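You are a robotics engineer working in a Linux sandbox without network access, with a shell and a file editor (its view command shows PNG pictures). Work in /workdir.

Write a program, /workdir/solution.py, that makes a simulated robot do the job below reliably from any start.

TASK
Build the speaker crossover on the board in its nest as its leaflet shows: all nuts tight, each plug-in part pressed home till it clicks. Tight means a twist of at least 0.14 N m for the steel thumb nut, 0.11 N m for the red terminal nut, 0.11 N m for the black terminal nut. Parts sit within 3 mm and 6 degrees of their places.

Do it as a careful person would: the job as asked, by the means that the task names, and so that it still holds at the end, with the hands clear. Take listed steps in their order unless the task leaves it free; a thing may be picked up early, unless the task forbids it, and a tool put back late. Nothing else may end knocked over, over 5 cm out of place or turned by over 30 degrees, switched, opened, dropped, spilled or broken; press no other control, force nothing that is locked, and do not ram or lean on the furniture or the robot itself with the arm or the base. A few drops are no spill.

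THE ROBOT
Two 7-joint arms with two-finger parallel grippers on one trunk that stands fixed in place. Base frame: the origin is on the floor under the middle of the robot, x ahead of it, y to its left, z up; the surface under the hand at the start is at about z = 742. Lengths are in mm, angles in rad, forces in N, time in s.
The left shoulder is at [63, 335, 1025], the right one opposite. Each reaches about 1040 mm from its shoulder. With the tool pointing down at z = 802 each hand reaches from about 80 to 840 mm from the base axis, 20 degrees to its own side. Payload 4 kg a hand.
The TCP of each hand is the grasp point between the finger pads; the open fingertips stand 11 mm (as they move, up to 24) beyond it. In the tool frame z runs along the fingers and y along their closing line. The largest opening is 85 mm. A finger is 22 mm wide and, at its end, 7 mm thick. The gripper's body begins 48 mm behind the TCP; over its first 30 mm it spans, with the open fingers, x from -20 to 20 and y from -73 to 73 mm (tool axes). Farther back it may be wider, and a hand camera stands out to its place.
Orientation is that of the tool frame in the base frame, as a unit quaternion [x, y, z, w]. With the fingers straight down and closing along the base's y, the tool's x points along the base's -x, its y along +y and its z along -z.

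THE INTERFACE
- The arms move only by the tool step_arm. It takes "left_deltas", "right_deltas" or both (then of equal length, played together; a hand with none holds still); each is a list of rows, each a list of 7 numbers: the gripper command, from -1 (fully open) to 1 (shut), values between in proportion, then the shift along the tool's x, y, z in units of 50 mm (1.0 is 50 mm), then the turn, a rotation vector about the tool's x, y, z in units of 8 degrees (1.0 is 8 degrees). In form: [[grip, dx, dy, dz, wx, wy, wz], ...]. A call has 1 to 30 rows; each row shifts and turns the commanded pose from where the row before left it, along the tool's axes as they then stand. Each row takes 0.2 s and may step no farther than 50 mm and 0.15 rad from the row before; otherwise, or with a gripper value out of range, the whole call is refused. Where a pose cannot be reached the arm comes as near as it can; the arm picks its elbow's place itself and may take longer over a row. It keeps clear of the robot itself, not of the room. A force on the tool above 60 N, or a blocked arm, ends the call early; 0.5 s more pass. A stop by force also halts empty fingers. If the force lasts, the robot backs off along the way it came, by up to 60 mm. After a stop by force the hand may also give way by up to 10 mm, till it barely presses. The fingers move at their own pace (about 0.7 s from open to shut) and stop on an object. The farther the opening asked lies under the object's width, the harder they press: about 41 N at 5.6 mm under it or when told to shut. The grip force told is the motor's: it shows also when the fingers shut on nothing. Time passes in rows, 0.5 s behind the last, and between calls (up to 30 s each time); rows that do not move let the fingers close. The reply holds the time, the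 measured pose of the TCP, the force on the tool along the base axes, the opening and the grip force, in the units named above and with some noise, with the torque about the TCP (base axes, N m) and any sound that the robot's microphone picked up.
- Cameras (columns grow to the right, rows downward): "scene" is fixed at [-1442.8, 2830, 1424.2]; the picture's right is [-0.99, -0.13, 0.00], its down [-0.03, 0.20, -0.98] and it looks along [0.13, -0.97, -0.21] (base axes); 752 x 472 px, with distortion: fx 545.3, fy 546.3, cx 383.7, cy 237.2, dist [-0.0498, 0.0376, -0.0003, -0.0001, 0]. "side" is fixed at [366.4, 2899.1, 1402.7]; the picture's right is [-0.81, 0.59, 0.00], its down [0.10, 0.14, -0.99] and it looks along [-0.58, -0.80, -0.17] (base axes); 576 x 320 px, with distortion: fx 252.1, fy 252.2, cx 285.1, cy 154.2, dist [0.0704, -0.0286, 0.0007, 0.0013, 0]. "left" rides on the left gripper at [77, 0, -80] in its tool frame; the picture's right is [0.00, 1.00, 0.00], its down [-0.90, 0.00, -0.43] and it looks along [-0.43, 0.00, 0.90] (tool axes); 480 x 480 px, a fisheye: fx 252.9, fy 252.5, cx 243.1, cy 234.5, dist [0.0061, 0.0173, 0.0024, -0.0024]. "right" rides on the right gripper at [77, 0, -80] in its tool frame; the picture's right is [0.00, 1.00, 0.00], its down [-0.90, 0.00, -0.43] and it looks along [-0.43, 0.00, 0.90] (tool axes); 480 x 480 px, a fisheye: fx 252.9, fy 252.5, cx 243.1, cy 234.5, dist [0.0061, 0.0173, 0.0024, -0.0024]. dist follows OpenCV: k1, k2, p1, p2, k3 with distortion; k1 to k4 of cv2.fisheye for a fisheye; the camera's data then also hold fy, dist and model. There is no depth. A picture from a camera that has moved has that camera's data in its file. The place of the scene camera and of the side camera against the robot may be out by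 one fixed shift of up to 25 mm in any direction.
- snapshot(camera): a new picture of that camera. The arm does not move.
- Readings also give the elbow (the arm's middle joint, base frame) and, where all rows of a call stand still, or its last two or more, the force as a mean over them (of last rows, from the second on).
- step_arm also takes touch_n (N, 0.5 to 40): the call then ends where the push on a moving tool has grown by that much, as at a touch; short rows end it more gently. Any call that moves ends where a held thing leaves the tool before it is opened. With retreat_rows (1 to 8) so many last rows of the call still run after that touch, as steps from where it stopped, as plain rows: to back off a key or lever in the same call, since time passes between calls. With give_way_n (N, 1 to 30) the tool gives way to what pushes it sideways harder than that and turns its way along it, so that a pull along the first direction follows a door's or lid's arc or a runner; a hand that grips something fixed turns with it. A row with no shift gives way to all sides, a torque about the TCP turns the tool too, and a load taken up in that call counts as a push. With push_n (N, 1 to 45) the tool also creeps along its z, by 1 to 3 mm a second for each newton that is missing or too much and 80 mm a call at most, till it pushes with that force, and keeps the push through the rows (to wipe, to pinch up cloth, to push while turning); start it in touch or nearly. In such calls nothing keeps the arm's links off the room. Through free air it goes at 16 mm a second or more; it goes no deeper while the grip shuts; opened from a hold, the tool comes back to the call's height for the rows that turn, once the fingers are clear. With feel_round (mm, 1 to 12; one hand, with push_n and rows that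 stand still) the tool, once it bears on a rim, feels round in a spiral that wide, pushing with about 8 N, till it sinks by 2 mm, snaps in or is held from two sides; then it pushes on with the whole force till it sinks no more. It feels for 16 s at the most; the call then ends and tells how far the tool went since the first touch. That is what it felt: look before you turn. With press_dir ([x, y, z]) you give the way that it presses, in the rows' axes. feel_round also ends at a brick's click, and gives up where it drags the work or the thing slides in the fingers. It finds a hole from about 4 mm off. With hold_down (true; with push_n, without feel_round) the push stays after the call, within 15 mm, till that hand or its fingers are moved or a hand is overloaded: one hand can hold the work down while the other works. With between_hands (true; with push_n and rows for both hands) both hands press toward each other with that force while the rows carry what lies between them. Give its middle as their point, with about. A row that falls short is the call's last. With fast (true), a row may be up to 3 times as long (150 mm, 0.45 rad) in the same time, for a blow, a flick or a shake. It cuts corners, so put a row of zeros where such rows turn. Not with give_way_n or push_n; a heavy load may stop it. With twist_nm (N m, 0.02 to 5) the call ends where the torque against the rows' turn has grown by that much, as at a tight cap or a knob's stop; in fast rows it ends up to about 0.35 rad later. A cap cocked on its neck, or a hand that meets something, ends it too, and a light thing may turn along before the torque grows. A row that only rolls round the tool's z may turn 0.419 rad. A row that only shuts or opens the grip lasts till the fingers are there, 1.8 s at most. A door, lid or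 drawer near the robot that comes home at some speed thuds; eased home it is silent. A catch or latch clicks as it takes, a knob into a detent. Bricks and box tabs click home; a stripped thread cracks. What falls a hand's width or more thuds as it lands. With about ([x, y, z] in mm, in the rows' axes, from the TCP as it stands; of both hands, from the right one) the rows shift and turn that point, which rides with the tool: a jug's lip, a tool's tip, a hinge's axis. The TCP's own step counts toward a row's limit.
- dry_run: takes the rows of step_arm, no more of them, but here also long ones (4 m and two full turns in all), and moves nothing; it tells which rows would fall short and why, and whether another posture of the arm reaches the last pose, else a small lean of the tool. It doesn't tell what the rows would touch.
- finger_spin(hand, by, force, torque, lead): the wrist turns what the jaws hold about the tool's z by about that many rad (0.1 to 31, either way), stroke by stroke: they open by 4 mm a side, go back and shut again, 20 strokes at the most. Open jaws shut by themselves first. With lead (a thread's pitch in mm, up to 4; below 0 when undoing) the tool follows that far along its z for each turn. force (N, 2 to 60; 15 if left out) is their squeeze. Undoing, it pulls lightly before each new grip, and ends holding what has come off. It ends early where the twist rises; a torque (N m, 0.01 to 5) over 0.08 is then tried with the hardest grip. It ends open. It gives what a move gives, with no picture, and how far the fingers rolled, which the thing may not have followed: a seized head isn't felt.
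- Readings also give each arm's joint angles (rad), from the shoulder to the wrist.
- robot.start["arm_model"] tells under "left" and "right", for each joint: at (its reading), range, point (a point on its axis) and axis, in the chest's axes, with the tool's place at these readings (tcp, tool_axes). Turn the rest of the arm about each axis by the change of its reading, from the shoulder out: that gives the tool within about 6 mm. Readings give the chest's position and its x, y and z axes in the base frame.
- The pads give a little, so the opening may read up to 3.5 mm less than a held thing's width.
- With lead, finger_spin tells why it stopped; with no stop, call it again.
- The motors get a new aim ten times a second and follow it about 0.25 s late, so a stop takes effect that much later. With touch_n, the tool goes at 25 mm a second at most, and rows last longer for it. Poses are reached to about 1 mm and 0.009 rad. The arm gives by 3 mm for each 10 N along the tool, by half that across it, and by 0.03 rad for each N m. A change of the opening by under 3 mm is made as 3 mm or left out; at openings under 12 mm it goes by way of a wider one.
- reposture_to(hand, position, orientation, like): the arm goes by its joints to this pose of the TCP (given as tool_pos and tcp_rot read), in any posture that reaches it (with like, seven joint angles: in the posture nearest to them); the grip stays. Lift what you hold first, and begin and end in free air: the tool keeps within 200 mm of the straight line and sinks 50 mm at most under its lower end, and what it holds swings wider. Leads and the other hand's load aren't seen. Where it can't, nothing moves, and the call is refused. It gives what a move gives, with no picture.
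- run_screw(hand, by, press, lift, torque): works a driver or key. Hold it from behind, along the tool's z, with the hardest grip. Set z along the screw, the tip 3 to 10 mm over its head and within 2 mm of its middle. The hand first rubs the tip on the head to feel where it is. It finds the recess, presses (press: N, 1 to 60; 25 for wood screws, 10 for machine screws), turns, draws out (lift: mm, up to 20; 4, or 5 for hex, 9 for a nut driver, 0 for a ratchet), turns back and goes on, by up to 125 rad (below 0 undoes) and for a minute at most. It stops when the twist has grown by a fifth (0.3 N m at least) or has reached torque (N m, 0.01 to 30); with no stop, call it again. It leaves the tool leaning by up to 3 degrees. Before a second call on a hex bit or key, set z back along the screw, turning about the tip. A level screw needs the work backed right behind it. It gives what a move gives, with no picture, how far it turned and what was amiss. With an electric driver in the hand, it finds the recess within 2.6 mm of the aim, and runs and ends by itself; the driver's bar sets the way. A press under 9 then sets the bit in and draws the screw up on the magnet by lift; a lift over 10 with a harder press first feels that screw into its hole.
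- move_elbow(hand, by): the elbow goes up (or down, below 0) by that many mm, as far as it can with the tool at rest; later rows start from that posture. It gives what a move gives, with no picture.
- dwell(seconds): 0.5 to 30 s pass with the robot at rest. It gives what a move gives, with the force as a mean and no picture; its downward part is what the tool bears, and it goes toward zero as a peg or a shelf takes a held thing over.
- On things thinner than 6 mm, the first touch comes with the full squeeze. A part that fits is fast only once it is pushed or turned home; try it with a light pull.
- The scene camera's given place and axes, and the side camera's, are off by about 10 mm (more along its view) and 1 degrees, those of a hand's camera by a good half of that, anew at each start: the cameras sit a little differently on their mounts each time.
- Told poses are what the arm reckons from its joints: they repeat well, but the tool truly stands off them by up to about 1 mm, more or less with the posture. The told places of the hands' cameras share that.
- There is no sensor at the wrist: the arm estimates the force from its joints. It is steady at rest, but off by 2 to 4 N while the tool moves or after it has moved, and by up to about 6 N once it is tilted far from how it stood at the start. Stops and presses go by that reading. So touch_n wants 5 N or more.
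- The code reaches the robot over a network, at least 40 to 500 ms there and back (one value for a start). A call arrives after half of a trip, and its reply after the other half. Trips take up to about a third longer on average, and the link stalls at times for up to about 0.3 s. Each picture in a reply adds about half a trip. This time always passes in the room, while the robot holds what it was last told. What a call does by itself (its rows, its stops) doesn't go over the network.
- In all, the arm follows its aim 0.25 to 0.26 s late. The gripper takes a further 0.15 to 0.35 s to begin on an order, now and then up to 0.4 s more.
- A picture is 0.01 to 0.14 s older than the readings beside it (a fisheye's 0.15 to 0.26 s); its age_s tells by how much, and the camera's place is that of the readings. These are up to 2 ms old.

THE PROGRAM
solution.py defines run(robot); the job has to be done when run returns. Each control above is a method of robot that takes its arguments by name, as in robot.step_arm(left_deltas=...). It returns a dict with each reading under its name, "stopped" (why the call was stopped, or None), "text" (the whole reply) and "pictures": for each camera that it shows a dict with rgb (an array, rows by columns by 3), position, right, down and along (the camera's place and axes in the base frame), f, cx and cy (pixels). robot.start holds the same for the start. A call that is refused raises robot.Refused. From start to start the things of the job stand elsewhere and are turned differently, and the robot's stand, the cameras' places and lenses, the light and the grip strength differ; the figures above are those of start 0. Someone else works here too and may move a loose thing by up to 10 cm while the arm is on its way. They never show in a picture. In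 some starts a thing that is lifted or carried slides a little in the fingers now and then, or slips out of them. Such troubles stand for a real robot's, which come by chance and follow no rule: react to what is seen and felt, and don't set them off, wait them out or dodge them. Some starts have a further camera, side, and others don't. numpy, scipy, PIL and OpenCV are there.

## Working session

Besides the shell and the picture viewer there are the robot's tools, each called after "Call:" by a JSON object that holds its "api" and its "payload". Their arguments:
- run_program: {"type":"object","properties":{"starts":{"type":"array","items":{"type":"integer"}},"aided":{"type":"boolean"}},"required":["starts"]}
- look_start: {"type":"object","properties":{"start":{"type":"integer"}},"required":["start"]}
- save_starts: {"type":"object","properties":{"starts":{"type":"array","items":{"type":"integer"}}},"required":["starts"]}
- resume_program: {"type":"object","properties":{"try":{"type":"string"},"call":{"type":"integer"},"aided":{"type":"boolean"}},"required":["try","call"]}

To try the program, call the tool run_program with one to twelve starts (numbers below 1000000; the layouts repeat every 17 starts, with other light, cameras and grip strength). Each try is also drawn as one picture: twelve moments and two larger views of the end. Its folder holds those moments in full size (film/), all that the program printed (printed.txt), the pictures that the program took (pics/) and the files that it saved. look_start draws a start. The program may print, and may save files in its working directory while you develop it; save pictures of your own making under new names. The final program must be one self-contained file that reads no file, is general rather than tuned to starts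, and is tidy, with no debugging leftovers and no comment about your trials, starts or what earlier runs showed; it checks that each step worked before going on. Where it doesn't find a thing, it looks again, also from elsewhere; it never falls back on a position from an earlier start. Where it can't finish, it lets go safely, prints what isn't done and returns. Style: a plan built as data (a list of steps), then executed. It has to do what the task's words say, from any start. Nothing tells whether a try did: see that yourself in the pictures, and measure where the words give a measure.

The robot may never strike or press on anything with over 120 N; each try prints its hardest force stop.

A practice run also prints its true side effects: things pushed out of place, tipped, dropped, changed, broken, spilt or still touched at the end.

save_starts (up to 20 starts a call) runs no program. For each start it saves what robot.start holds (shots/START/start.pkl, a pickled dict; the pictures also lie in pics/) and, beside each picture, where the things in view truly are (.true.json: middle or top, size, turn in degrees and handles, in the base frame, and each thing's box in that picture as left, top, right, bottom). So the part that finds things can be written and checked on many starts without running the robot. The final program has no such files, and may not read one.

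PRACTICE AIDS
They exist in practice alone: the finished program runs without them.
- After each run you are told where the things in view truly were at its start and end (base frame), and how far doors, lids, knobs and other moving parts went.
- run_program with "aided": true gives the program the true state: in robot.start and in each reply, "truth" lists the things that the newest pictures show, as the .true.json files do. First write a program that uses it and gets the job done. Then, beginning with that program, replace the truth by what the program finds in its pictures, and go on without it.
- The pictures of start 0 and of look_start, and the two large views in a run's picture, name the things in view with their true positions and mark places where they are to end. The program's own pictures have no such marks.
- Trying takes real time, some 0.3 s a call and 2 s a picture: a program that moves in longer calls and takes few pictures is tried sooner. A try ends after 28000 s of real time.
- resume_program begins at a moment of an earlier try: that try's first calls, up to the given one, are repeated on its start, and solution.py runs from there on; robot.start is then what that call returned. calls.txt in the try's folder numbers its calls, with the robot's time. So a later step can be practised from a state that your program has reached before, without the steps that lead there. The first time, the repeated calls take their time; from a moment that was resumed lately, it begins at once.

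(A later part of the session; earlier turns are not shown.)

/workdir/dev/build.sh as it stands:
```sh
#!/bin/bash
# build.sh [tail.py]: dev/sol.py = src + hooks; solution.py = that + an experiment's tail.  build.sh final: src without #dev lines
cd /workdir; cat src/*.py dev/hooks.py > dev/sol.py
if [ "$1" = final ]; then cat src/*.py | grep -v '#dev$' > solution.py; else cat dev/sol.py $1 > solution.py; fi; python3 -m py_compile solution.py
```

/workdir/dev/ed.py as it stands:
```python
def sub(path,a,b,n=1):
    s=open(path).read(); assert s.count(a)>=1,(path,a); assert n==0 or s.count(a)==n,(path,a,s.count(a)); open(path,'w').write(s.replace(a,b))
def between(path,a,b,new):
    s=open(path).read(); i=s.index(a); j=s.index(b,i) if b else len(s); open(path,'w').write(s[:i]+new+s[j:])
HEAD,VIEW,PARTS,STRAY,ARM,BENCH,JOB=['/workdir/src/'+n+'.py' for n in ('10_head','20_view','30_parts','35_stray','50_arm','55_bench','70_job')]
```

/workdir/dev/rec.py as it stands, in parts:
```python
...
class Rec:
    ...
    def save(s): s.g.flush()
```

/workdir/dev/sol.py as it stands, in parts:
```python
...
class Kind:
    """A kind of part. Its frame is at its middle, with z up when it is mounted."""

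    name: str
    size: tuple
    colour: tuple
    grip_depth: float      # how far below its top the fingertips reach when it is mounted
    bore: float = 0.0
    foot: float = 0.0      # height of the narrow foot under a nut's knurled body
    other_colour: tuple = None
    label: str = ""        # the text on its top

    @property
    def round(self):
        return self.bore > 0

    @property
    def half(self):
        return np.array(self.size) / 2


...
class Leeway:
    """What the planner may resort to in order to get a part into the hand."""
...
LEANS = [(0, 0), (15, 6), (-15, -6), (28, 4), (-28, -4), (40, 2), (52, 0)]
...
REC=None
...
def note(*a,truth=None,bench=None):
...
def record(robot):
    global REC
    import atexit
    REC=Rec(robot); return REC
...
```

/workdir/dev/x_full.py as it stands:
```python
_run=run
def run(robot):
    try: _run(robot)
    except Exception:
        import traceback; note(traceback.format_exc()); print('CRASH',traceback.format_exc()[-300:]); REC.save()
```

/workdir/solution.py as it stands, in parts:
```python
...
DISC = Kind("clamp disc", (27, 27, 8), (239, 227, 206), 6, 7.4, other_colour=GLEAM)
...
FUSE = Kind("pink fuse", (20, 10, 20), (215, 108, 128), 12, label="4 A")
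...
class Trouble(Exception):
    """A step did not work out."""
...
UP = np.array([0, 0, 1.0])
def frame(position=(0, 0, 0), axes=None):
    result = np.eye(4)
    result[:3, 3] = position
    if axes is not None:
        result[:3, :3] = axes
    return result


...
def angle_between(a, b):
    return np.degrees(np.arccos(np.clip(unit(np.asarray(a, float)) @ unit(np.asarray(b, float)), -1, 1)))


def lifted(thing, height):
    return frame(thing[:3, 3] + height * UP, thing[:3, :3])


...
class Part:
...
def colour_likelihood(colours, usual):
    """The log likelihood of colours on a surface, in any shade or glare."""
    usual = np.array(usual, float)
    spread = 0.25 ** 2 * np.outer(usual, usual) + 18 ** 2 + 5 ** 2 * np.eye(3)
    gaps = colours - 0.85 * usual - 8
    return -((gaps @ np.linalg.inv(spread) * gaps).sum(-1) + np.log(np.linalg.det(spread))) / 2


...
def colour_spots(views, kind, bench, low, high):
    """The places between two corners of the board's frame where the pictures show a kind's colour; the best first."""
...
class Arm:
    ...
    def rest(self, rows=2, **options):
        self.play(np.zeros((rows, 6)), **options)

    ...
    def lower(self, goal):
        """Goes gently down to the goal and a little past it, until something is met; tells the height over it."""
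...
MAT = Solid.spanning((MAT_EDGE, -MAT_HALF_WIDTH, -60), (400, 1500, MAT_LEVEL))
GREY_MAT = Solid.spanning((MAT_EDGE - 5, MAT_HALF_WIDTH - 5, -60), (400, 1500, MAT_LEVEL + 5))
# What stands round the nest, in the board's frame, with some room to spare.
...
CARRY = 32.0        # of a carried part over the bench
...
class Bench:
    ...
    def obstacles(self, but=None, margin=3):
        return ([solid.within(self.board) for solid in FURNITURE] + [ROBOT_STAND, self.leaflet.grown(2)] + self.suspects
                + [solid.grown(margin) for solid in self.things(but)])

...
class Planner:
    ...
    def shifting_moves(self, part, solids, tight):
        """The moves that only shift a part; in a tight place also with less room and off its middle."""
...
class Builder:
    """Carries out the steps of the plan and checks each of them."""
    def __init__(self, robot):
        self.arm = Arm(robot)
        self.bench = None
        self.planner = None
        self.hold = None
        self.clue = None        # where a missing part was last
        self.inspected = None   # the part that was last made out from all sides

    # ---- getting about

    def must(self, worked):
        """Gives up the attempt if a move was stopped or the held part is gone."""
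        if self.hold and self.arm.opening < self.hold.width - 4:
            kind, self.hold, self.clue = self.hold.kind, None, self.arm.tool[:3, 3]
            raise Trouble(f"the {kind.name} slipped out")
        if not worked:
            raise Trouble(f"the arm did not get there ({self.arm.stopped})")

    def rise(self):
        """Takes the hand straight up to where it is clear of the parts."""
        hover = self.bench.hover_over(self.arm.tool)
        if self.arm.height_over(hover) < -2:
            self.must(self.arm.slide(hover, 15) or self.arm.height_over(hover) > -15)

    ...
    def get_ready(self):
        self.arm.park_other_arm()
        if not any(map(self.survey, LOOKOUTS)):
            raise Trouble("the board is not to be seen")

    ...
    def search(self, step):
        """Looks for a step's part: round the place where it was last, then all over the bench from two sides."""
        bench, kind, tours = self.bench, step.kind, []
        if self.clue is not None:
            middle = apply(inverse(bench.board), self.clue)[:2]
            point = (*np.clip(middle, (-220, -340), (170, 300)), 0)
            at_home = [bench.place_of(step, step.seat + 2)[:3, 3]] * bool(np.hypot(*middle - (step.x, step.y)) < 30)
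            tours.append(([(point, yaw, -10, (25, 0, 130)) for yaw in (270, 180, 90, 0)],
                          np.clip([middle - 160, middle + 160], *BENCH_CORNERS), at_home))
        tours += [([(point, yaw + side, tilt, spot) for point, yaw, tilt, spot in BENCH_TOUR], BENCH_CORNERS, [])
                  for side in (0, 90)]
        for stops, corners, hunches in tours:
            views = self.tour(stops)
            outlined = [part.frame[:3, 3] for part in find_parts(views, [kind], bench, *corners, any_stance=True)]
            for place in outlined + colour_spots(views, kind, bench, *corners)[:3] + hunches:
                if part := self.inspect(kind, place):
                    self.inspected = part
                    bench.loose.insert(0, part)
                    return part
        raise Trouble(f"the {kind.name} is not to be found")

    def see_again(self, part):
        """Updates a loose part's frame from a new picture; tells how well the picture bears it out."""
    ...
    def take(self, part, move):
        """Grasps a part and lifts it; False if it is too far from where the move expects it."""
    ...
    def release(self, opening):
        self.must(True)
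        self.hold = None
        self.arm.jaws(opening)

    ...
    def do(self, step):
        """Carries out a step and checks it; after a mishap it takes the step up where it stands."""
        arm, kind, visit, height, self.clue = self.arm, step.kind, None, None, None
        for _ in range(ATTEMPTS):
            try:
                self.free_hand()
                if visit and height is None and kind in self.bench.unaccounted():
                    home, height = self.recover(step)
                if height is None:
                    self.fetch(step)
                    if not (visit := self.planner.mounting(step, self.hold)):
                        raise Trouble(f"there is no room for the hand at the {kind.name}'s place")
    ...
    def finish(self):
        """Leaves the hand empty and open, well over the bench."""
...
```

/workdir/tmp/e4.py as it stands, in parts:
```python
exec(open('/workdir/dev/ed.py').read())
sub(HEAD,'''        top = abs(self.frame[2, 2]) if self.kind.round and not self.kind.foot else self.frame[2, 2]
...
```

```bash
cd /workdir && python3 - <<'E'
import re,numpy as np,collections
G=collections.defaultdict(list)
for l in open('tmp/spots3.txt').read().split('\n')[1:-1]:
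    m=re.match(r'\d+ \d+ (.*?) \[.*?(\[\(.*\)\])',l); G[m[1].strip()].append(eval(m[2]))
for k,A in G.items():
    A=np.array(A); ok=A[:,:,0].max(1)>=0; print(k,len(A),'own',A[ok,:,1].mean(0).round(2),'min',A[ok,:,1].min(0),'false',A[:,:,2].mean(0).round(2))
E
```

```text
clamp disc 8 own [0.37 0.6  0.65] min [0.   0.5  0.55] false [0.2  0.22 0.23]
black termin 8 own [0.71 0.72 0.72] min [0.68 0.68 0.67] false [0.04 0.04 0.04]
blue capacit 12 own [0.28 0.27 0.27] min [0.17 0.17 0.16] false [0.07 0.07 0.07]
green LOW pl 6 own [0.39 0.42 0.45] min [0.35 0.36 0.38] false [0. 0. 0.]
red terminal 10 own [0.81 0.81 0.8 ] min [0.75 0.75 0.74] false [0.34 0.34 0.35]
medium coil 3 own [0.71 0.71 0.72] min [0.68 0.68 0.69] false [0.19 0.2  0.22]
small coil 3 own [0.72 0.73 0.73] min [0.6  0.61 0.62] false [0.07 0.07 0.08]
orange HIGH 4 own [0.6  0.58 0.55] min [0.48 0.45 0.43] false [0.2  0.16 0.11]
yellow capac 5 own [0.31 0.32 0.31] min [0.24 0.23 0.21] false [0. 0. 0.]
steel thumb 10 own [0.34 0.36 0.34] min [0.   0.16 0.  ] false [0.2  0.21 0.21]
red capacito 1 own [0.46 0.46 0.45] min [0.46 0.46 0.45] false [0. 0. 0.]
pink fuse 3 own [0.6  0.59 0.57] min [0.48 0.48 0.45] false [0.   0.05 0.06]
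large coil 1 own [0.77 0.78 0.79] min [0.77 0.78 0.79] false [0. 0. 0.]
white resist 13 own [0.49 0.56 0.63] min [0.32 0.35 0.45] false [0.09 0.07 0.07]
```

```bash
cd /workdir && export OMP_NUM_THREADS=1 OPENBLAS_NUM_THREADS=1; cat > tmp/e.py <<'E'
exec(open('/workdir/dev/ed.py').read())
sub(STRAY,"+ 18 ** 2 + 5 ** 2 * np.eye(3)","+ 18 ** 2 + np.diag(5 ** 2 + (0.03 * usual) ** 2)")
sub(BENCH,"MAT_HALF_WIDTH - 5, -60)","MAT_HALF_WIDTH - 15, -60)")
sub(JOB,'''        self.inspected = None   # the part that was last made out from all sides
''','''        self.inspected = None   # the part that was last made out from all sides
        self.in_vain = []       # places where the step's part was looked for to no avail
''')
sub(JOB,'''            for place in outlined + colour_spots(views, kind, bench, *corners)[:3] + hunches:
''','''            spots = sorted(colour_spots(views, kind, bench, *corners),
                           key=lambda spot: sum(np.linalg.norm(spot - place) < 20 for place in self.in_vain))
            for place in outlined + spots[:3] + hunches:
''')
sub(JOB,'''                    return part
        raise Trouble(f"the {kind.name} is not to be found")''','''                    return part
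                self.in_vain.append(place)
        raise Trouble(f"the {kind.name} is not to be found")''')
sub(JOB,'''        arm, kind, visit, height, self.clue = self.arm, step.kind, None, None, None
''','''        arm, kind, visit, height = self.arm, step.kind, None, None
        self.clue, self.in_vain = None, []
''')
E
python3 tmp/e.py; cat > dev/x_grasp.py <<'E'
import traceback,random
def trial(b,part,leans,leeway,tag):
    "take a part with a shifting move, lift it, set it back"
    global LEANS
    old=LEANS; LEANS=leans; b.planner.leeway=leeway
    solids=b.bench.obstacles(part,1.5 if leeway.tight else 3)
    mv=next((m for m,_ in b.planner.shifting_moves(part,solids,leeway.tight)),None); LEANS=old
    if mv is None: print(tag,'no move'); return part
    tilt=round(angle_between(mv.take.tool[:3,2],-UP)); p0=part.frame[:3,3].copy()
    try:
        if not b.take(part,mv): print(tag,'moved'); return part
    except Lost:
        print(tag,tilt,'LOST',b.arm.opening); b.rise(); return None
    w=b.arm.opening
    b.arm.rest(5); b.must(True)
    tool=lifted(b.arm.tool,-CARRY); h=b.arm.lower(tool); part=Part(part.kind,lifted(b.arm.tool@b.hold.frame,-h))
    b.release(b.hold.opening); b.bench.loose.insert(0,part); b.see_again(part); b.rise()
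    print(tag,tilt,f'w={w:.1f} h={h:.1f} d={np.linalg.norm(part.frame[:3,3]-p0):.1f}',end='; ')
    return part
def run(robot):
    robot=record(robot); b=Builder(robot)
    try:
        b.get_ready()
        part=next(p for p in b.bench.loose if p.kind is FUSE)
        for k in range(5):
            if part: part=trial(b,part,[(28,4),(-28,-4)],Leeway(1,tight=True,by_corners=True),'F')
        for part in [p for p in b.bench.loose if p.kind is DISC]:
            for leans in ([(15,6)],[(-15,-6)],[(28,4),(-28,-4)]):
                if part: part=trial(b,part,leans,Leeway(1),'D')
        b.finish()
    except Exception:
        note(traceback.format_exc()); print('CRASH',traceback.format_exc()[-300:])
    REC.save()
E
dev/build.sh dev/x_grasp.py
```

```text
(no output)
```

Call:
{"api": "run_program", "payload": {"starts": [612,629,646,663,680,697], "aided": true}}

```text
start 612: the program ran to its end; ended at 478 s after 275 calls; force stops 0; side effects: none; picture: runs/019_start612/film.png
truly, at the start (base frame, mm): large copper coil middle [528.0, -178.0, 755.0], turned -149.0 degrees; white clamp disc middle [746.0, -265.0, 746.0], turned 53.0 degrees; medium copper coil middle [373.0, -458.0, 751.0], turned -56.0 degrees; white clamp disc middle [589.0, -258.0, 746.0], turned -65.0 degrees; small copper coil middle [718.0, -324.0, 751.0], turned -131.0 degrees; white clamp disc middle [648.0, -134.0, 746.0], turned 146.0 degrees; red terminal nut middle [405.0, -826.0, 749.0], turned -164.0 degrees; black terminal nut middle [438.0, -474.0, 749.0], turned 111.0 degrees; steel thumb nut middle [707.0, -484.0, 749.0], turned -105.0 degrees; steel thumb nut middle [338.0, -203.0, 747.0], turned 85.0 degrees; steel thumb nut middle [644.0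, -211.0, 749.0], turned -107.0 degrees; red capacitor middle [492.0, -769.0, 753.0], turned 136.0 degrees; yellow capacitor middle [370.0, -763.0, 749.0], turned -121.0 degrees; blue capacitor middle [713.0, -568.0, 749.0], turned 95.0 degrees; blue capacitor middle [641.0, -690.0, 749.0], turned -133.0 degrees; white resistor middle [425.0, -293.0, 746.0], turned -168.0 degrees
truly, at the end (base frame, mm): large copper coil middle [528.0, -178.0, 755.0], turned -149.0 degrees; white clamp disc middle [749.0, -265.0, 746.0], turned 54.0 degrees; medium copper coil middle [373.0, -458.0, 751.0], turned -56.0 degrees; white clamp disc middle [591.0, -259.0, 746.0], turned -65.0 degrees; small copper coil middle [718.0, -324.0, 751.0], turned -131.0 degrees; white clamp disc middle [651.0, -133.0, 746.0], turned 146.0 degrees; red terminal nut middle [405.0, -826.0, 749.0], turned -164.0 degrees; black terminal nut middle [438.0, -474.0, 749.0], turned 111.0 degrees; steel thumb nut middle [707.0, -484.0, 749.0], turned -105.0 degrees; steel thumb nut middle [338.0, -203.0, 747.0], turned 85.0 degrees; steel thumb nut middle [644.0, -211.0, 749.0], turned -107.0 degrees; red capacitor middle [492.0, -769.0, 753.0], turned 136.0 degrees; yellow capacitor middle [370.0, -763.0, 749.0], turned -121.0 degrees; blue capacitor middle [713.0, -568.0, 749.0], turned 95.0 degrees; blue capacitor middle [641.0, -690.0, 749.0], turned -133.0 degrees; white resistor middle [425.0, -293.0, 746.0], turned -168.0 degrees
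F 28 w=28.1 h=0.2 d=3.0; F 28 w=28.1 h=0.2 d=1.6; F no move
F no move
F no move
D 15 w=26.9 h=0.0 d=0.7; D 15 w=26.9 h=0.4 d=1.0; D 28 w=26.9 h=0.2 d=0.6; D 15 w=26.9 h=-0.1 d=0.8; D 15 w=26.9 h=-0.1 d=0.7; D 28 w=26.9 h=0.4 d=0.7; D 15 w=26.9 h=1.0 d=1.5; D 15 w=26.9 h=0.6 d=0.9; D 28 w=26.9 h=0.4 d=1.5;

start 629: the program ran to its end; ended at 503 s after 273 calls; force stops 0; side effects: none; picture: runs/019_start629/film.png
truly, at the start (base frame, mm): large copper coil middle [528.0, -178.0, 755.0], turned -149.0 degrees; white clamp disc middle [746.0, -265.0, 746.0], turned 53.0 degrees; medium copper coil middle [373.0, -458.0, 751.0], turned -56.0 degrees; white clamp disc middle [589.0, -258.0, 746.0], turned -65.0 degrees; small copper coil middle [718.0, -324.0, 751.0], turned -131.0 degrees; white clamp disc middle [648.0, -134.0, 746.0], turned 146.0 degrees; red terminal nut middle [405.0, -826.0, 749.0], turned -164.0 degrees; black terminal nut middle [438.0, -474.0, 749.0], turned 111.0 degrees; steel thumb nut middle [707.0, -484.0, 749.0], turned -105.0 degrees; steel thumb nut middle [338.0, -203.0, 747.0], turned 85.0 degrees; steel thumb nut middle [644.0, -211.0, 749.0], turned -107.0 degrees; red capacitor middle [492.0, -769.0, 753.0], turned 136.0 degrees; yellow capacitor middle [370.0, -763.0, 749.0], turned -121.0 degrees; blue capacitor middle [713.0, -568.0, 749.0], turned 95.0 degrees; blue capacitor middle [641.0, -690.0, 749.0], turned -133.0 degrees; white resistor middle [425.0, -293.0, 746.0], turned -168.0 degrees
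truly, at the end (base frame, mm): large copper coil middle [528.0, -178.0, 755.0], turned -149.0 degrees; white clamp disc middle [747.0, -264.0, 746.0], turned 53.0 degrees; medium copper coil middle [373.0, -458.0, 751.0], turned -56.0 degrees; white clamp disc middle [586.0, -258.0, 746.0], turned -65.0 degrees; small copper coil middle [718.0, -324.0, 751.0], turned -131.0 degrees; white clamp disc middle [648.0, -133.0, 746.0], turned 147.0 degrees; black terminal nut middle [438.0, -474.0, 749.0], turned 111.0 degrees; steel thumb nut middle [707.0, -484.0, 749.0], turned -105.0 degrees; steel thumb nut middle [338.0, -203.0, 747.0], turned 85.0 degrees; steel thumb nut middle [644.0, -211.0, 749.0], turned -107.0 degrees; red capacitor middle [492.0, -769.0, 753.0], turned 136.0 degrees; yellow capacitor middle [370.0, -763.0, 749.0], turned -121.0 degrees; blue capacitor middle [713.0, -568.0, 749.0], turned 95.0 degrees; blue capacitor middle [641.0, -690.0, 749.0], turned -133.0 degrees; white resistor middle [425.0, -293.0, 746.0], turned -168.0 degrees; white resistor middle [565.0, -726.0, 748.0], turned -144.0 degrees
F 28 w=27.9 h=0.2 d=2.2; F 28 w=27.9 h=0.0 d=0.4; F no move
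F no move
F no move
D 15 w=26.8 h=-0.5 d=0.5; D 15 w=26.8 h=0.1 d=1.2; D 28 w=26.4 h=0.3 d=0.5; D 15 w=26.8 h=0.4 d=1.2; D 15 w=26.8 h=-0.2 d=0.7; D 28 w=26.4 h=0.3 d=2.3; D 15 w=26.8 h=0.1 d=0.5; D 15 w=26.8 h=-0.1 d=0.8; D 28 w=26.8 h=-0.1 d=0.9;

start 646: the program ran to its end; ended at 188 s after 87 calls; force stops 0; side effects: xo fuse is still touched; picture: runs/019_start646/film.png
truly, at the start (base frame, mm): large copper coil middle [528.0, -178.0, 755.0], turned -149.0 degrees; white clamp disc middle [746.0, -264.0, 746.0], turned 53.0 degrees; medium copper coil middle [373.0, -458.0, 751.0], turned -56.0 degrees; white clamp disc middle [589.0, -258.0, 746.0], turned -65.0 degrees; small copper coil middle [718.0, -324.0, 751.0], turned -131.0 degrees; white clamp disc middle [648.0, -133.0, 746.0], turned 146.0 degrees; red terminal nut middle [405.0, -826.0, 749.0], turned -164.0 degrees; black terminal nut middle [439.0, -474.0, 749.0], turned 111.0 degrees; steel thumb nut middle [707.0, -483.0, 749.0], turned -105.0 degrees; steel thumb nut middle [338.0, -203.0, 747.0], turned 85.0 degrees; steel thumb nut middle [644.0, -211.0, 749.0], turned -107.0 degrees; red capacitor middle [492.0, -768.0, 753.0], turned 136.0 degrees; yellow capacitor middle [371.0, -763.0, 749.0], turned -121.0 degrees; blue capacitor middle [713.0, -568.0, 749.0], turned 95.0 degrees; blue capacitor middle [641.0, -690.0, 749.0], turned -133.0 degrees; white resistor middle [425.0, -293.0, 746.0], turned -168.0 degrees
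truly, at the end (base frame, mm): large copper coil middle [528.0, -178.0, 755.0], turned -149.0 degrees; white clamp disc middle [746.0, -264.0, 746.0], turned 53.0 degrees; medium copper coil middle [373.0, -458.0, 751.0], turned -56.0 degrees; white clamp disc middle [589.0, -258.0, 746.0], turned -65.0 degrees; small copper coil middle [718.0, -324.0, 751.0], turned -131.0 degrees; white clamp disc middle [648.0, -133.0, 746.0], turned 146.0 degrees; black terminal nut middle [439.0, -474.0, 749.0], turned 111.0 degrees; steel thumb nut middle [707.0, -483.0, 749.0], turned -105.0 degrees; steel thumb nut middle [338.0, -203.0, 747.0], turned 85.0 degrees; steel thumb nut middle [644.0, -211.0, 749.0], turned -107.0 degrees; red capacitor middle [492.0, -768.0, 753.0], turned 136.0 degrees; yellow capacitor middle [371.0, -763.0, 749.0], turned -121.0 degrees; blue capacitor middle [713.0, -568.0, 749.0], turned 95.0 degrees; blue capacitor middle [641.0, -690.0, 749.0], turned -133.0 degrees; white resistor middle [425.0, -293.0, 746.0], turned -168.0 degrees; white resistor middle [566.0, -726.0, 748.0], turned -144.0 degrees
F 28 w=28.1 h=0.4 d=1.6; CRASH ~~~~^^^^^^^^^
  File "solution.py", line 1748, in take
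    self.must(arm.slide(lifted(arm.tool, CARRY), 16))
    ~~~~~~~~~^^^^^^^^^^^^^^^^^^^^^^^^^^^^^^^^^^^^^^^^
  File "solution.py", line 1573, in must
    raise Trouble(f"the {kind.name} slipped out")
<run_path>.Trouble: the pink fuse slipped out

start 663: the program ran to its end; ended at 433 s after 255 calls; force stops 0; side effects: none; picture: runs/019_start663/film.png
truly, at the start (base frame, mm): large copper coil middle [528.0, -178.0, 755.0], turned -149.0 degrees; white clamp disc middle [746.0, -264.0, 746.0], turned 53.0 degrees; medium copper coil middle [373.0, -458.0, 751.0], turned -56.0 degrees; white clamp disc middle [589.0, -258.0, 746.0], turned -65.0 degrees; small copper coil middle [718.0, -324.0, 751.0], turned -131.0 degrees; white clamp disc middle [648.0, -133.0, 746.0], turned 146.0 degrees; red terminal nut middle [405.0, -826.0, 749.0], turned -164.0 degrees; black terminal nut middle [439.0, -474.0, 749.0], turned 111.0 degrees; steel thumb nut middle [707.0, -483.0, 749.0], turned -105.0 degrees; steel thumb nut middle [338.0, -203.0, 747.0], turned 85.0 degrees; steel thumb nut middle [644.0, -211.0, 749.0], turned -107.0 degrees; red capacitor middle [492.0, -768.0, 753.0], turned 136.0 degrees; yellow capacitor middle [371.0, -763.0, 749.0], turned -121.0 degrees; blue capacitor middle [713.0, -568.0, 749.0], turned 95.0 degrees; blue capacitor middle [641.0, -690.0, 749.0], turned -133.0 degrees; white resistor middle [425.0, -293.0, 746.0], turned -168.0 degrees
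truly, at the end (base frame, mm): large copper coil middle [528.0, -178.0, 755.0], turned -149.0 degrees; white clamp disc middle [746.0, -262.0, 746.0], turned 53.0 degrees; medium copper coil middle [373.0, -458.0, 751.0], turned -56.0 degrees; white clamp disc middle [588.0, -257.0, 746.0], turned -66.0 degrees; small copper coil middle [718.0, -324.0, 751.0], turned -131.0 degrees; white clamp disc middle [650.0, -133.0, 746.0], turned 146.0 degrees; red terminal nut middle [405.0, -826.0, 749.0], turned -164.0 degrees; black terminal nut middle [439.0, -474.0, 749.0], turned 111.0 degrees; steel thumb nut middle [707.0, -483.0, 749.0], turned -105.0 degrees; steel thumb nut middle [338.0, -203.0, 747.0], turned 85.0 degrees; steel thumb nut middle [644.0, -211.0, 749.0], turned -107.0 degrees; red capacitor middle [492.0, -768.0, 753.0], turned 136.0 degrees; yellow capacitor middle [371.0, -763.0, 749.0], turned -121.0 degrees; blue capacitor middle [713.0, -568.0, 749.0], turned 95.0 degrees; blue capacitor middle [641.0, -690.0, 749.0], turned -133.0 degrees; white resistor middle [425.0, -293.0, 746.0], turned -168.0 degrees
F 28 w=28.1 h=0.6 d=3.5; F no move
F no move
F no move
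F no move
D 15 w=27.0 h=0.0 d=1.2; D 15 w=26.2 h=0.6 d=0.8; D 28 w=26.2 h=-0.3 d=1.1; D 15 w=27.0 h=-0.5 d=0.8; D 15 w=27.0 h=0.5 d=0.5; D 28 w=27.0 h=0.0 d=1.8; D 15 w=27.0 h=0.0 d=1.0; D 15 w=27.0 h=0.9 d=0.6; D 28 w=27.0 h=0.8 d=2.6;

start 680: the program ran to its end; ended at 491 s after 292 calls; force stops 0; side effects: none; picture: runs/019_start680/film.png
truly, at the start (base frame, mm): large copper coil middle [528.0, -178.0, 755.0], turned -149.0 degrees; white clamp disc middle [746.0, -265.0, 746.0], turned 53.0 degrees; medium copper coil middle [373.0, -458.0, 751.0], turned -56.0 degrees; white clamp disc middle [589.0, -258.0, 746.0], turned -65.0 degrees; small copper coil middle [718.0, -324.0, 751.0], turned -131.0 degrees; white clamp disc middle [648.0, -134.0, 746.0], turned 146.0 degrees; red terminal nut middle [405.0, -826.0, 749.0], turned -164.0 degrees; black terminal nut middle [438.0, -474.0, 749.0], turned 111.0 degrees; steel thumb nut middle [707.0, -484.0, 749.0], turned -105.0 degrees; steel thumb nut middle [338.0, -203.0, 747.0], turned 85.0 degrees; steel thumb nut middle [644.0, -211.0, 749.0], turned -107.0 degrees; red capacitor middle [492.0, -769.0, 753.0], turned 136.0 degrees; yellow capacitor middle [370.0, -763.0, 749.0], turned -121.0 degrees; blue capacitor middle [713.0, -568.0, 749.0], turned 95.0 degrees; blue capacitor middle [641.0, -690.0, 749.0], turned -133.0 degrees; white resistor middle [425.0, -293.0, 746.0], turned -168.0 degrees
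truly, at the end (base frame, mm): large copper coil middle [528.0, -178.0, 755.0], turned -149.0 degrees; white clamp disc middle [746.0, -264.0, 746.0], turned 53.0 degrees; medium copper coil middle [373.0, -458.0, 751.0], turned -56.0 degrees; white clamp disc middle [589.0, -258.0, 746.0], turned -66.0 degrees; small copper coil middle [718.0, -324.0, 751.0], turned -131.0 degrees; white clamp disc middle [650.0, -135.0, 746.0], turned 146.0 degrees; red terminal nut middle [405.0, -826.0, 749.0], turned -164.0 degrees; black terminal nut middle [438.0, -474.0, 749.0], turned 111.0 degrees; steel thumb nut middle [707.0, -484.0, 749.0], turned -105.0 degrees; steel thumb nut middle [338.0, -203.0, 747.0], turned 85.0 degrees; steel thumb nut middle [644.0, -211.0, 749.0], turned -107.0 degrees; red capacitor middle [492.0, -769.0, 753.0], turned 136.0 degrees; yellow capacitor middle [370.0, -763.0, 749.0], turned -121.0 degrees; blue capacitor middle [713.0, -568.0, 749.0], turned 95.0 degrees; blue capacitor middle [641.0, -690.0, 749.0], turned -133.0 degrees; white resistor middle [425.0, -293.0, 746.0], turned -168.0 degrees
F 28 w=28.1 h=-0.3 d=1.2; F 28 w=28.1 h=0.3 d=1.8; F 28 w=28.1 h=0.6 d=0.4; F no move
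F no move
D 15 w=26.9 h=0.8 d=1.4; D 15 w=26.9 h=-0.4 d=1.0; D 28 w=26.9 h=0.5 d=0.8; D 15 w=26.9 h=0.2 d=0.2; D 15 w=26.9 h=0.6 d=0.3; D 28 w=26.4 h=0.2 d=0.3; D 15 w=26.9 h=0.2 d=0.2; D 15 w=26.9 h=0.3 d=0.8; D 28 w=26.4 h=0.6 d=0.7;

start 697: the program ran to its end; ended at 555 s after 256 calls; force stops 0; side effects: none; picture: runs/019_start697/film.png
truly, at the start (base frame, mm): large copper coil middle [528.0, -178.0, 755.0], turned -149.0 degrees; white clamp disc middle [746.0, -264.0, 746.0], turned 53.0 degrees; medium copper coil middle [373.0, -458.0, 751.0], turned -56.0 degrees; white clamp disc middle [589.0, -258.0, 746.0], turned -65.0 degrees; small copper coil middle [718.0, -324.0, 751.0], turned -131.0 degrees; white clamp disc middle [648.0, -133.0, 746.0], turned 146.0 degrees; red terminal nut middle [405.0, -826.0, 749.0], turned -164.0 degrees; black terminal nut middle [439.0, -474.0, 749.0], turned 111.0 degrees; steel thumb nut middle [707.0, -483.0, 749.0], turned -105.0 degrees; steel thumb nut middle [338.0, -203.0, 747.0], turned 85.0 degrees; steel thumb nut middle [644.0, -211.0, 749.0], turned -107.0 degrees; red capacitor middle [492.0, -768.0, 753.0], turned 136.0 degrees; yellow capacitor middle [371.0, -763.0, 749.0], turned -121.0 degrees; blue capacitor middle [713.0, -568.0, 749.0], turned 95.0 degrees; blue capacitor middle [641.0, -690.0, 749.0], turned -133.0 degrees; white resistor middle [425.0, -293.0, 746.0], turned -168.0 degrees
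truly, at the end (base frame, mm): large copper coil middle [528.0, -178.0, 755.0], turned -149.0 degrees; white clamp disc middle [748.0, -262.0, 746.0], turned 53.0 degrees; medium copper coil middle [373.0, -458.0, 751.0], turned -56.0 degrees; white clamp disc middle [593.0, -258.0, 746.0], turned -66.0 degrees; small copper coil middle [718.0, -324.0, 751.0], turned -131.0 degrees; white clamp disc middle [650.0, -131.0, 746.0], turned 146.0 degrees; black terminal nut middle [439.0, -474.0, 749.0], turned 111.0 degrees; steel thumb nut middle [707.0, -483.0, 749.0], turned -105.0 degrees; steel thumb nut middle [338.0, -203.0, 747.0], turned 85.0 degrees; steel thumb nut middle [644.0, -211.0, 749.0], turned -107.0 degrees; red capacitor middle [492.0, -768.0, 753.0], turned 136.0 degrees; yellow capacitor middle [371.0, -763.0, 749.0], turned -121.0 degrees; blue capacitor middle [713.0, -568.0, 749.0], turned 95.0 degrees; blue capacitor middle [641.0, -690.0, 749.0], turned -133.0 degrees; white resistor middle [425.0, -293.0, 746.0], turned -168.0 degrees; white resistor middle [566.0, -726.0, 748.0], turned -144.0 degrees
F 28 w=27.9 h=0.0 d=3.2; F no move
F no move
F no move
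F no move
D 15 w=26.8 h=-0.4 d=1.5; D 15 w=26.8 h=0.1 d=1.1; D 28 w=26.4 h=0.2 d=1.1; D 15 w=26.8 h=0.0 d=1.2; D 15 w=26.8 h=-0.3 d=0.6; D 28 w=26.4 h=-0.3 d=1.8; D 15 w=26.8 h=0.2 d=0.1; D 15 w=26.8 h=0.7 d=1.0; D 28 w=26.8 h=0.2 d=2.3;
```

```bash
cd /workdir && cp tmp/solution_017.py solution.py; tail -32 runs/019_start646/trace.txt | cut -c1-260
```

```text
#74 snapshot
   see <pink fuse [ 691.3 -857.2  744.9] top=[-0.32 -0.95  0.  ] x=-19 []> 0.78 [ 0.09  0.55  0.36  0.21 -0.46 -0.41]
#75 t171.5 step_arm {'n': 7} too=[687.7, -851.0, 851.2] con=[0.3, 0.9, -1.2] wid=33.5 gri=0.0  
#76 t172.6 step_arm {'n': 1} too=[689.3, -853.1, 861.1] con=[0.7, 1.9, -1.6] wid=33.5 gri=0.0  
#77 t173.9 step_arm {'n': 1} too=[689.6, -853.2, 861.4] con=[0.5, 2.0, -1.4] wid=33.5 gri=0.1  
#78 t175.0 reposture_to {} too=[689.6, -853.2, 861.3] con=[0.4, 0.9, -1.7] wid=33.5 gri=0.0  
#79 t176.3 step_arm {'n': 2} too=[689.6, -853.2, 861.3] con=[0.3, 1.0, -1.7] wid=33.5 gri=0.1  
#80 snapshot
   see <pink fuse [ 691.1 -856.2  744.9] top=[-0.37 -0.93  0.  ] x=-22 []> 0.81 [-0.6   0.03 -0.88  0.   -2.94 -0.  ]
#81 t178.4 step_arm {'n': 3} too=[689.3, -853.1, 813.1] con=[0.9, 0.9, -1.0] wid=33.5 gri=0.0  
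#82 t181.0 step_arm {'n': 8, 'touch_n': 12} too=[690.0, -852.4, 774.0] con=[1.5, 1.0, -1.1] wid=33.5 gri=0.0  
#83 t182.2 step_arm {'n': 2} too=[690.0, -852.5, 774.4] con=[1.3, 0.9, -1.0] wid=33.5 gri=0.0  
#84 snapshot
   see <pink fuse [ 691.  -857.3  744.9] top=[-0.32 -0.95  0.  ] x=-19 []> 0.81 [ 0.34 -0.02  0.99  0.    2.71 -0.  ]
#85 t184.4 step_arm {'n': 4, 'touch_n': 8} too=[688.8, -854.0, 768.1] con=[0.7, 1.8, -1.8] wid=33.5 gri=0.1  
#86 t185.9 step_arm {'n': 1} too=[688.9, -853.8, 767.9] con=[0.6, 1.6, -1.4] wid=28.1 gri=44.4  
   backwards 0.0 True
#87 t187.3 step_arm {'n': 3} too=[688.7, -853.4, 799.7] con=[1.9, 0.8, -2.0] wid=19.6 gri=41.0  
   Traceback (most recent call last):
  File "solution.py", line 1998, in run
    if part: part=trial(b,part,[(28,4),(-28,-4)],Leeway(1,tight=True,by_corners=True),'F')
                  ~~~~~^^^^^^^^^^^^^^^^^^^^^^^^^^^^^^^^^^^^^^^^^^^^^^^^^^^^^^^^^^^^^^^^^^^
  File "solution.py", line 1983, in trial
    if not b.take(part,mv): print(tag,'moved'); return part
           ~~~~~~^^^^^^^^^
  File "solution.py", line 1748, in take
    self.must(arm.slide(lifted(arm.tool, CARRY), 16))
    ~~~~~~~~~^^^^^^^^^^^^^^^^^^^^^^^^^^^^^^^^^^^^^^^^
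  File "solution.py", line 1573, in must
    raise Trouble(f"the {kind.name} slipped out")
<run_path>.Trouble: the pink fuse slipped out
```

```bash
cd /workdir && export OMP_NUM_THREADS=1 OPENBLAS_NUM_THREADS=1; cat > tmp/e.py <<'E'
exec(open('/workdir/dev/ed.py').read())
sub(JOB,'''        """Gives up the attempt if a move was stopped or the held part is gone."""
        if self.hold and self.arm.opening < self.hold.width - 4:
            kind, self.hold, self.clue = self.hold.kind, None, self.arm.tool[:3, 3]
            raise Trouble(f"the {kind.name} slipped out")
''','''        """Gives up the attempt if a move was stopped, or the held part has turned or is gone."""
        hold, opening = self.hold, self.arm.opening
        if hold and opening < hold.width - 4:
            if opening > min(hold.kind.size) - 2:
                hold.width = opening
                raise Trouble(f"the {hold.kind.name} has turned in the fingers")
            self.hold, self.clue = None, self.arm.tool[:3, 3]
            raise Trouble(f"the {hold.kind.name} slipped out")
''')
E
python3 tmp/e.py; dev/build.sh dev/x_full.py; cp tmp/solution_017.py solution.py; grep -h -B1 "slipped out" runs/01[3568]*/trace.txt | grep -o "wid=[0-9.]*" | sort | uniq -c | sort -k1nr | head -20
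(python3 tmp/plan_all.py $(seq 0 16) > tmp/plan_all.txt 2>&1; python3 tmp/t_drops.py 0:600 > tmp/drops.txt 2>&1) &
sleep 500; cat tmp/plan_all.txt
```

```text
    350 wid=0.0
      1 wid=32.4
      1 wid=32.8
      1 wid=41.6
      1 wid=42.0
0 1 1 1 1 1 1 1 1 1 1 1 2 3 2 2 2 2 3 2 2 11
1 2 1 1 1 1 1 1 1 1 1 2 3 3 2 3 3 2 2 3 3 21
2 1 2 1 1 2 1 1 1 1 1 1 2 2 2 3 3 3 2 2 3 13
3 1 1 1 1 1 1 1 1 1 1 1 2 3h 2 2 2 3 3 3h 3 13
4 1 1 1 2 1 1 2 2 1 2 1 2 3h 2 3 2 2 2 3 3 27
5 1 1 2 1 1 2 1 1 2 1 1 3 3 2 2 2 2 3 2 2 20
6 1 1 2 1 2 1 1 1 2 1 1 2 2 2 2 3 3 3 3 2 17
7 2 2 1 1 1 1 2 1 2 1 2 2h 3 2 3 3 3 2 2 2 35
8 1 1 1 2 1 1 1 1 1 1 1 3 2 3 3 2 2 3 2 3h 12
9 2 1 1 1 1 1 1 1 2 2 2 3 3 3 2 2 2 2 3 2h 22
10 2 2 1 1 1 1 1 1 1 1 1 2 2 2 2 3 3 2 2 2 15
11 1 1 1 1 1 1 1 1 1 1 1 3 3 2 2 3h 3 2 2 3 12
12 2 1 2 2 1 1 1 1 1 1 1 3 2 2 3 2 3 3 3 3 22
13 2 2 1 2 1 1 2 1 2 1 1 3 2 3 2 3 3 2 2 3 21
14 1 1 1 1 2 1 1 1 1 1 2 2 2 2 2 2 3 2 3 2 12
15 1 1 2 1 1 1 2 1 1 1 1 2 2 3 2 2 2 2 3 3 9
16 1 1 1 1 1 1 2 1 1 1 1 2 2 3 2 2 2 3 2 2 11
mount pieces zmax zmean low cpu . j1 rad [ 5.14 74.49 59.13  1.    0.1   0.   -0.45  1.06] [ 12.   105.17  89.7    1.     0.54   0.     0.01   3.77] -1.2184068653554903
put pieces zmax zmean low cpu . j1 rad [ 7.23 39.32 33.08  0.97  0.21  1.   -0.61  2.71] [ 16.   181.47 128.57   1.     1.24   1.     0.66   6.38] -1.2184068653554903
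```

```bash
cd /workdir; cat tmp/drops.txt; pgrep -af "t_drops|plan_all"; cmp solution.py tmp/solution_017.py; grep -n "turned in the fingers" src/70_job.py; grep -h -B1 -A6 "slipped out" runs/01[3568]*/trace.txt | grep -A7 "wid=\(32\.[48]\|41\.6\|42\.0\) gri=4" | cut -c1-220 | head -50
```

```text
Counter({'free': 1764, 'board': 1197, 'near': 1133, 'floor': 5, 'home': 1})
ok   962 L14 s10 steel thumb nut [ 17. -74.   7.] z-axis [ 0.  0. -1.] lean 0 27s
ok   952 L1 s5 clamp disc [-39.  96.   7.] z-axis [ 0.22  0.   -0.98] lean 13 73s
ok   3026 L2 s0 black terminal nut [-114.   62.   -9.] z-axis [ 0.  0. -1.] lean 0 79s
ok   1705 L13 s10 steel thumb nut [ 53. 155. -11.] z-axis [ 0.  0. -1.] lean 0 87s
ok   2106 L11 s0 black terminal nut [-42.  22.   9.] z-axis [ 0.  0. -1.] lean 0 78s
ok   2515 L16 s9 steel thumb nut [67. 31.  7.] z-axis [-0.  0. -1.] lean 0 26s
ok   3900 L9 s5 clamp disc [ -5. 114.   9.] z-axis [-0. -0. -1.] lean 0 78s
ok   2448 L3 s9 steel thumb nut [12. 14.  7.] z-axis [-0. -0. -1.] lean 0 28s
ok   963 L14 s10 steel thumb nut [  6. -71.   7.] z-axis [ 0.  0. -1.] lean 0 45s
ok   3641 L16 s9 steel thumb nut [48. 42.  7.] z-axis [-0.  0. -1.] lean 0 27s
ok   145 L4 s8 steel thumb nut [ -2. 161. -11.] z-axis [ 0.  0. -1.] lean 0 89s
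45:                raise Trouble(f"the {hold.kind.name} has turned in the fingers")
```

```bash
cd /workdir && grep -n -B1 "slipped out" runs/01[3568]*/trace.txt | grep "wid=[1-9]" | cut -c1-260; f=$(grep -l "slipped out" runs/01[3568]*/trace.txt | head -0); sleep 420; cat tmp/drops.txt | grep -v "^ok"; pgrep -af t_drops | wc -l
```

```text
runs/015_start558/trace.txt-411-#319 t913.1 step_arm {'n': 3} too=[586.9, -207.3, 805.1] con=[0.8, -0.7, 0.3] wid=32.4 gri=0.9 stopped in row 3 (right hand): the held thing left the tool; the commanded pose is now the measured one 
runs/015_start568/trace.txt-401-#314 t908.2 step_arm {'n': 3} too=[416.0, -440.1, 801.9] con=[0.9, -1.2, 1.0] wid=41.6 gri=1.6 stopped in row 3 (right hand): the held thing left the tool; the commanded pose is now the measured one 
runs/015_start569/trace.txt-250-#183 t649.1 step_arm {'n': 3} too=[816.8, -188.1, 800.5] con=[0.5, 1.3, -1.4] wid=32.8 gri=0.1 stopped in row 3 (right hand): the held thing left the tool; the commanded pose is now the measured one 
runs/016_start579/trace.txt-238-#177 t666.5 reposture_to {} too=[423.7, -134.5, 808.7] con=[0.5, 0.9, 0.4] wid=42.0 gri=1.5 stopped (right hand): the held thing left the tool; the commanded pose is now the measured one {'stopped (right hand)': 'the held thing 
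Counter({'free': 1764, 'board': 1197, 'near': 1133, 'floor': 5, 'home': 1})
NONE 1909 L4 s19 white resistor [-34.  55.   9.] z-axis [0.61 0.78 0.16] lean 9 9s
3
```

```bash
cd /workdir && cat > tmp/e.py <<'E'
exec(open('/workdir/dev/ed.py').read())
sub(JOB,'''            if opening > min(hold.kind.size) - 2:
''','''            if opening > min(hold.kind.size) - 2 and self.arm.squeezes:
''')
sub(ARM,'''    @property
    def stopped(self):
''','''    @property
    def squeezes(self):
        return self.reply["right_grip_force"] > 10

    @property
    def stopped(self):
''')
E
python3 tmp/e.py; sleep 480; grep -v "^ok" tmp/drops.txt; pgrep -af t_drops | wc -l
```

```text
Counter({'free': 1764, 'board': 1197, 'near': 1133, 'floor': 5, 'home': 1})
NONE 1909 L4 s19 white resistor [-34.  55.   9.] z-axis [0.61 0.78 0.16] lean 9 9s
3
```

```bash
cd /workdir && sleep 560; grep -v "^ok" tmp/drops.txt; grep -c "^ok" tmp/drops.txt; pgrep -af t_drops | wc -l
```

```text
Counter({'free': 1764, 'board': 1197, 'near': 1133, 'floor': 5, 'home': 1})
NONE 1909 L4 s19 white resistor [-34.  55.   9.] z-axis [0.61 0.78 0.16] lean 9 9s
55
3
```

```bash
cd /workdir; grep -v "^ok" tmp/drops.txt; grep -c "^ok" tmp/drops.txt; pgrep -af t_drops | wc -l; grep -n "squeezes" src/*.py; cmp solution.py tmp/solution_017.py
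```

```text
Counter({'free': 1764, 'board': 1197, 'near': 1133, 'floor': 5, 'home': 1})
NONE 1909 L4 s19 white resistor [-34.  55.   9.] z-axis [0.61 0.78 0.16] lean 9 9s
600 cases 1 none; mean s 7.7
1909
68
0
src/50_arm.py:129:    def squeezes(self):
src/70_job.py:43:            if opening > min(hold.kind.size) - 2 and self.arm.squeezes:
```

```bash
cd /workdir && dev/build.sh dev/x_stress.py; rm -rf tmp/src_020; cp -r src tmp/src_020
```

```text
(no output)
```

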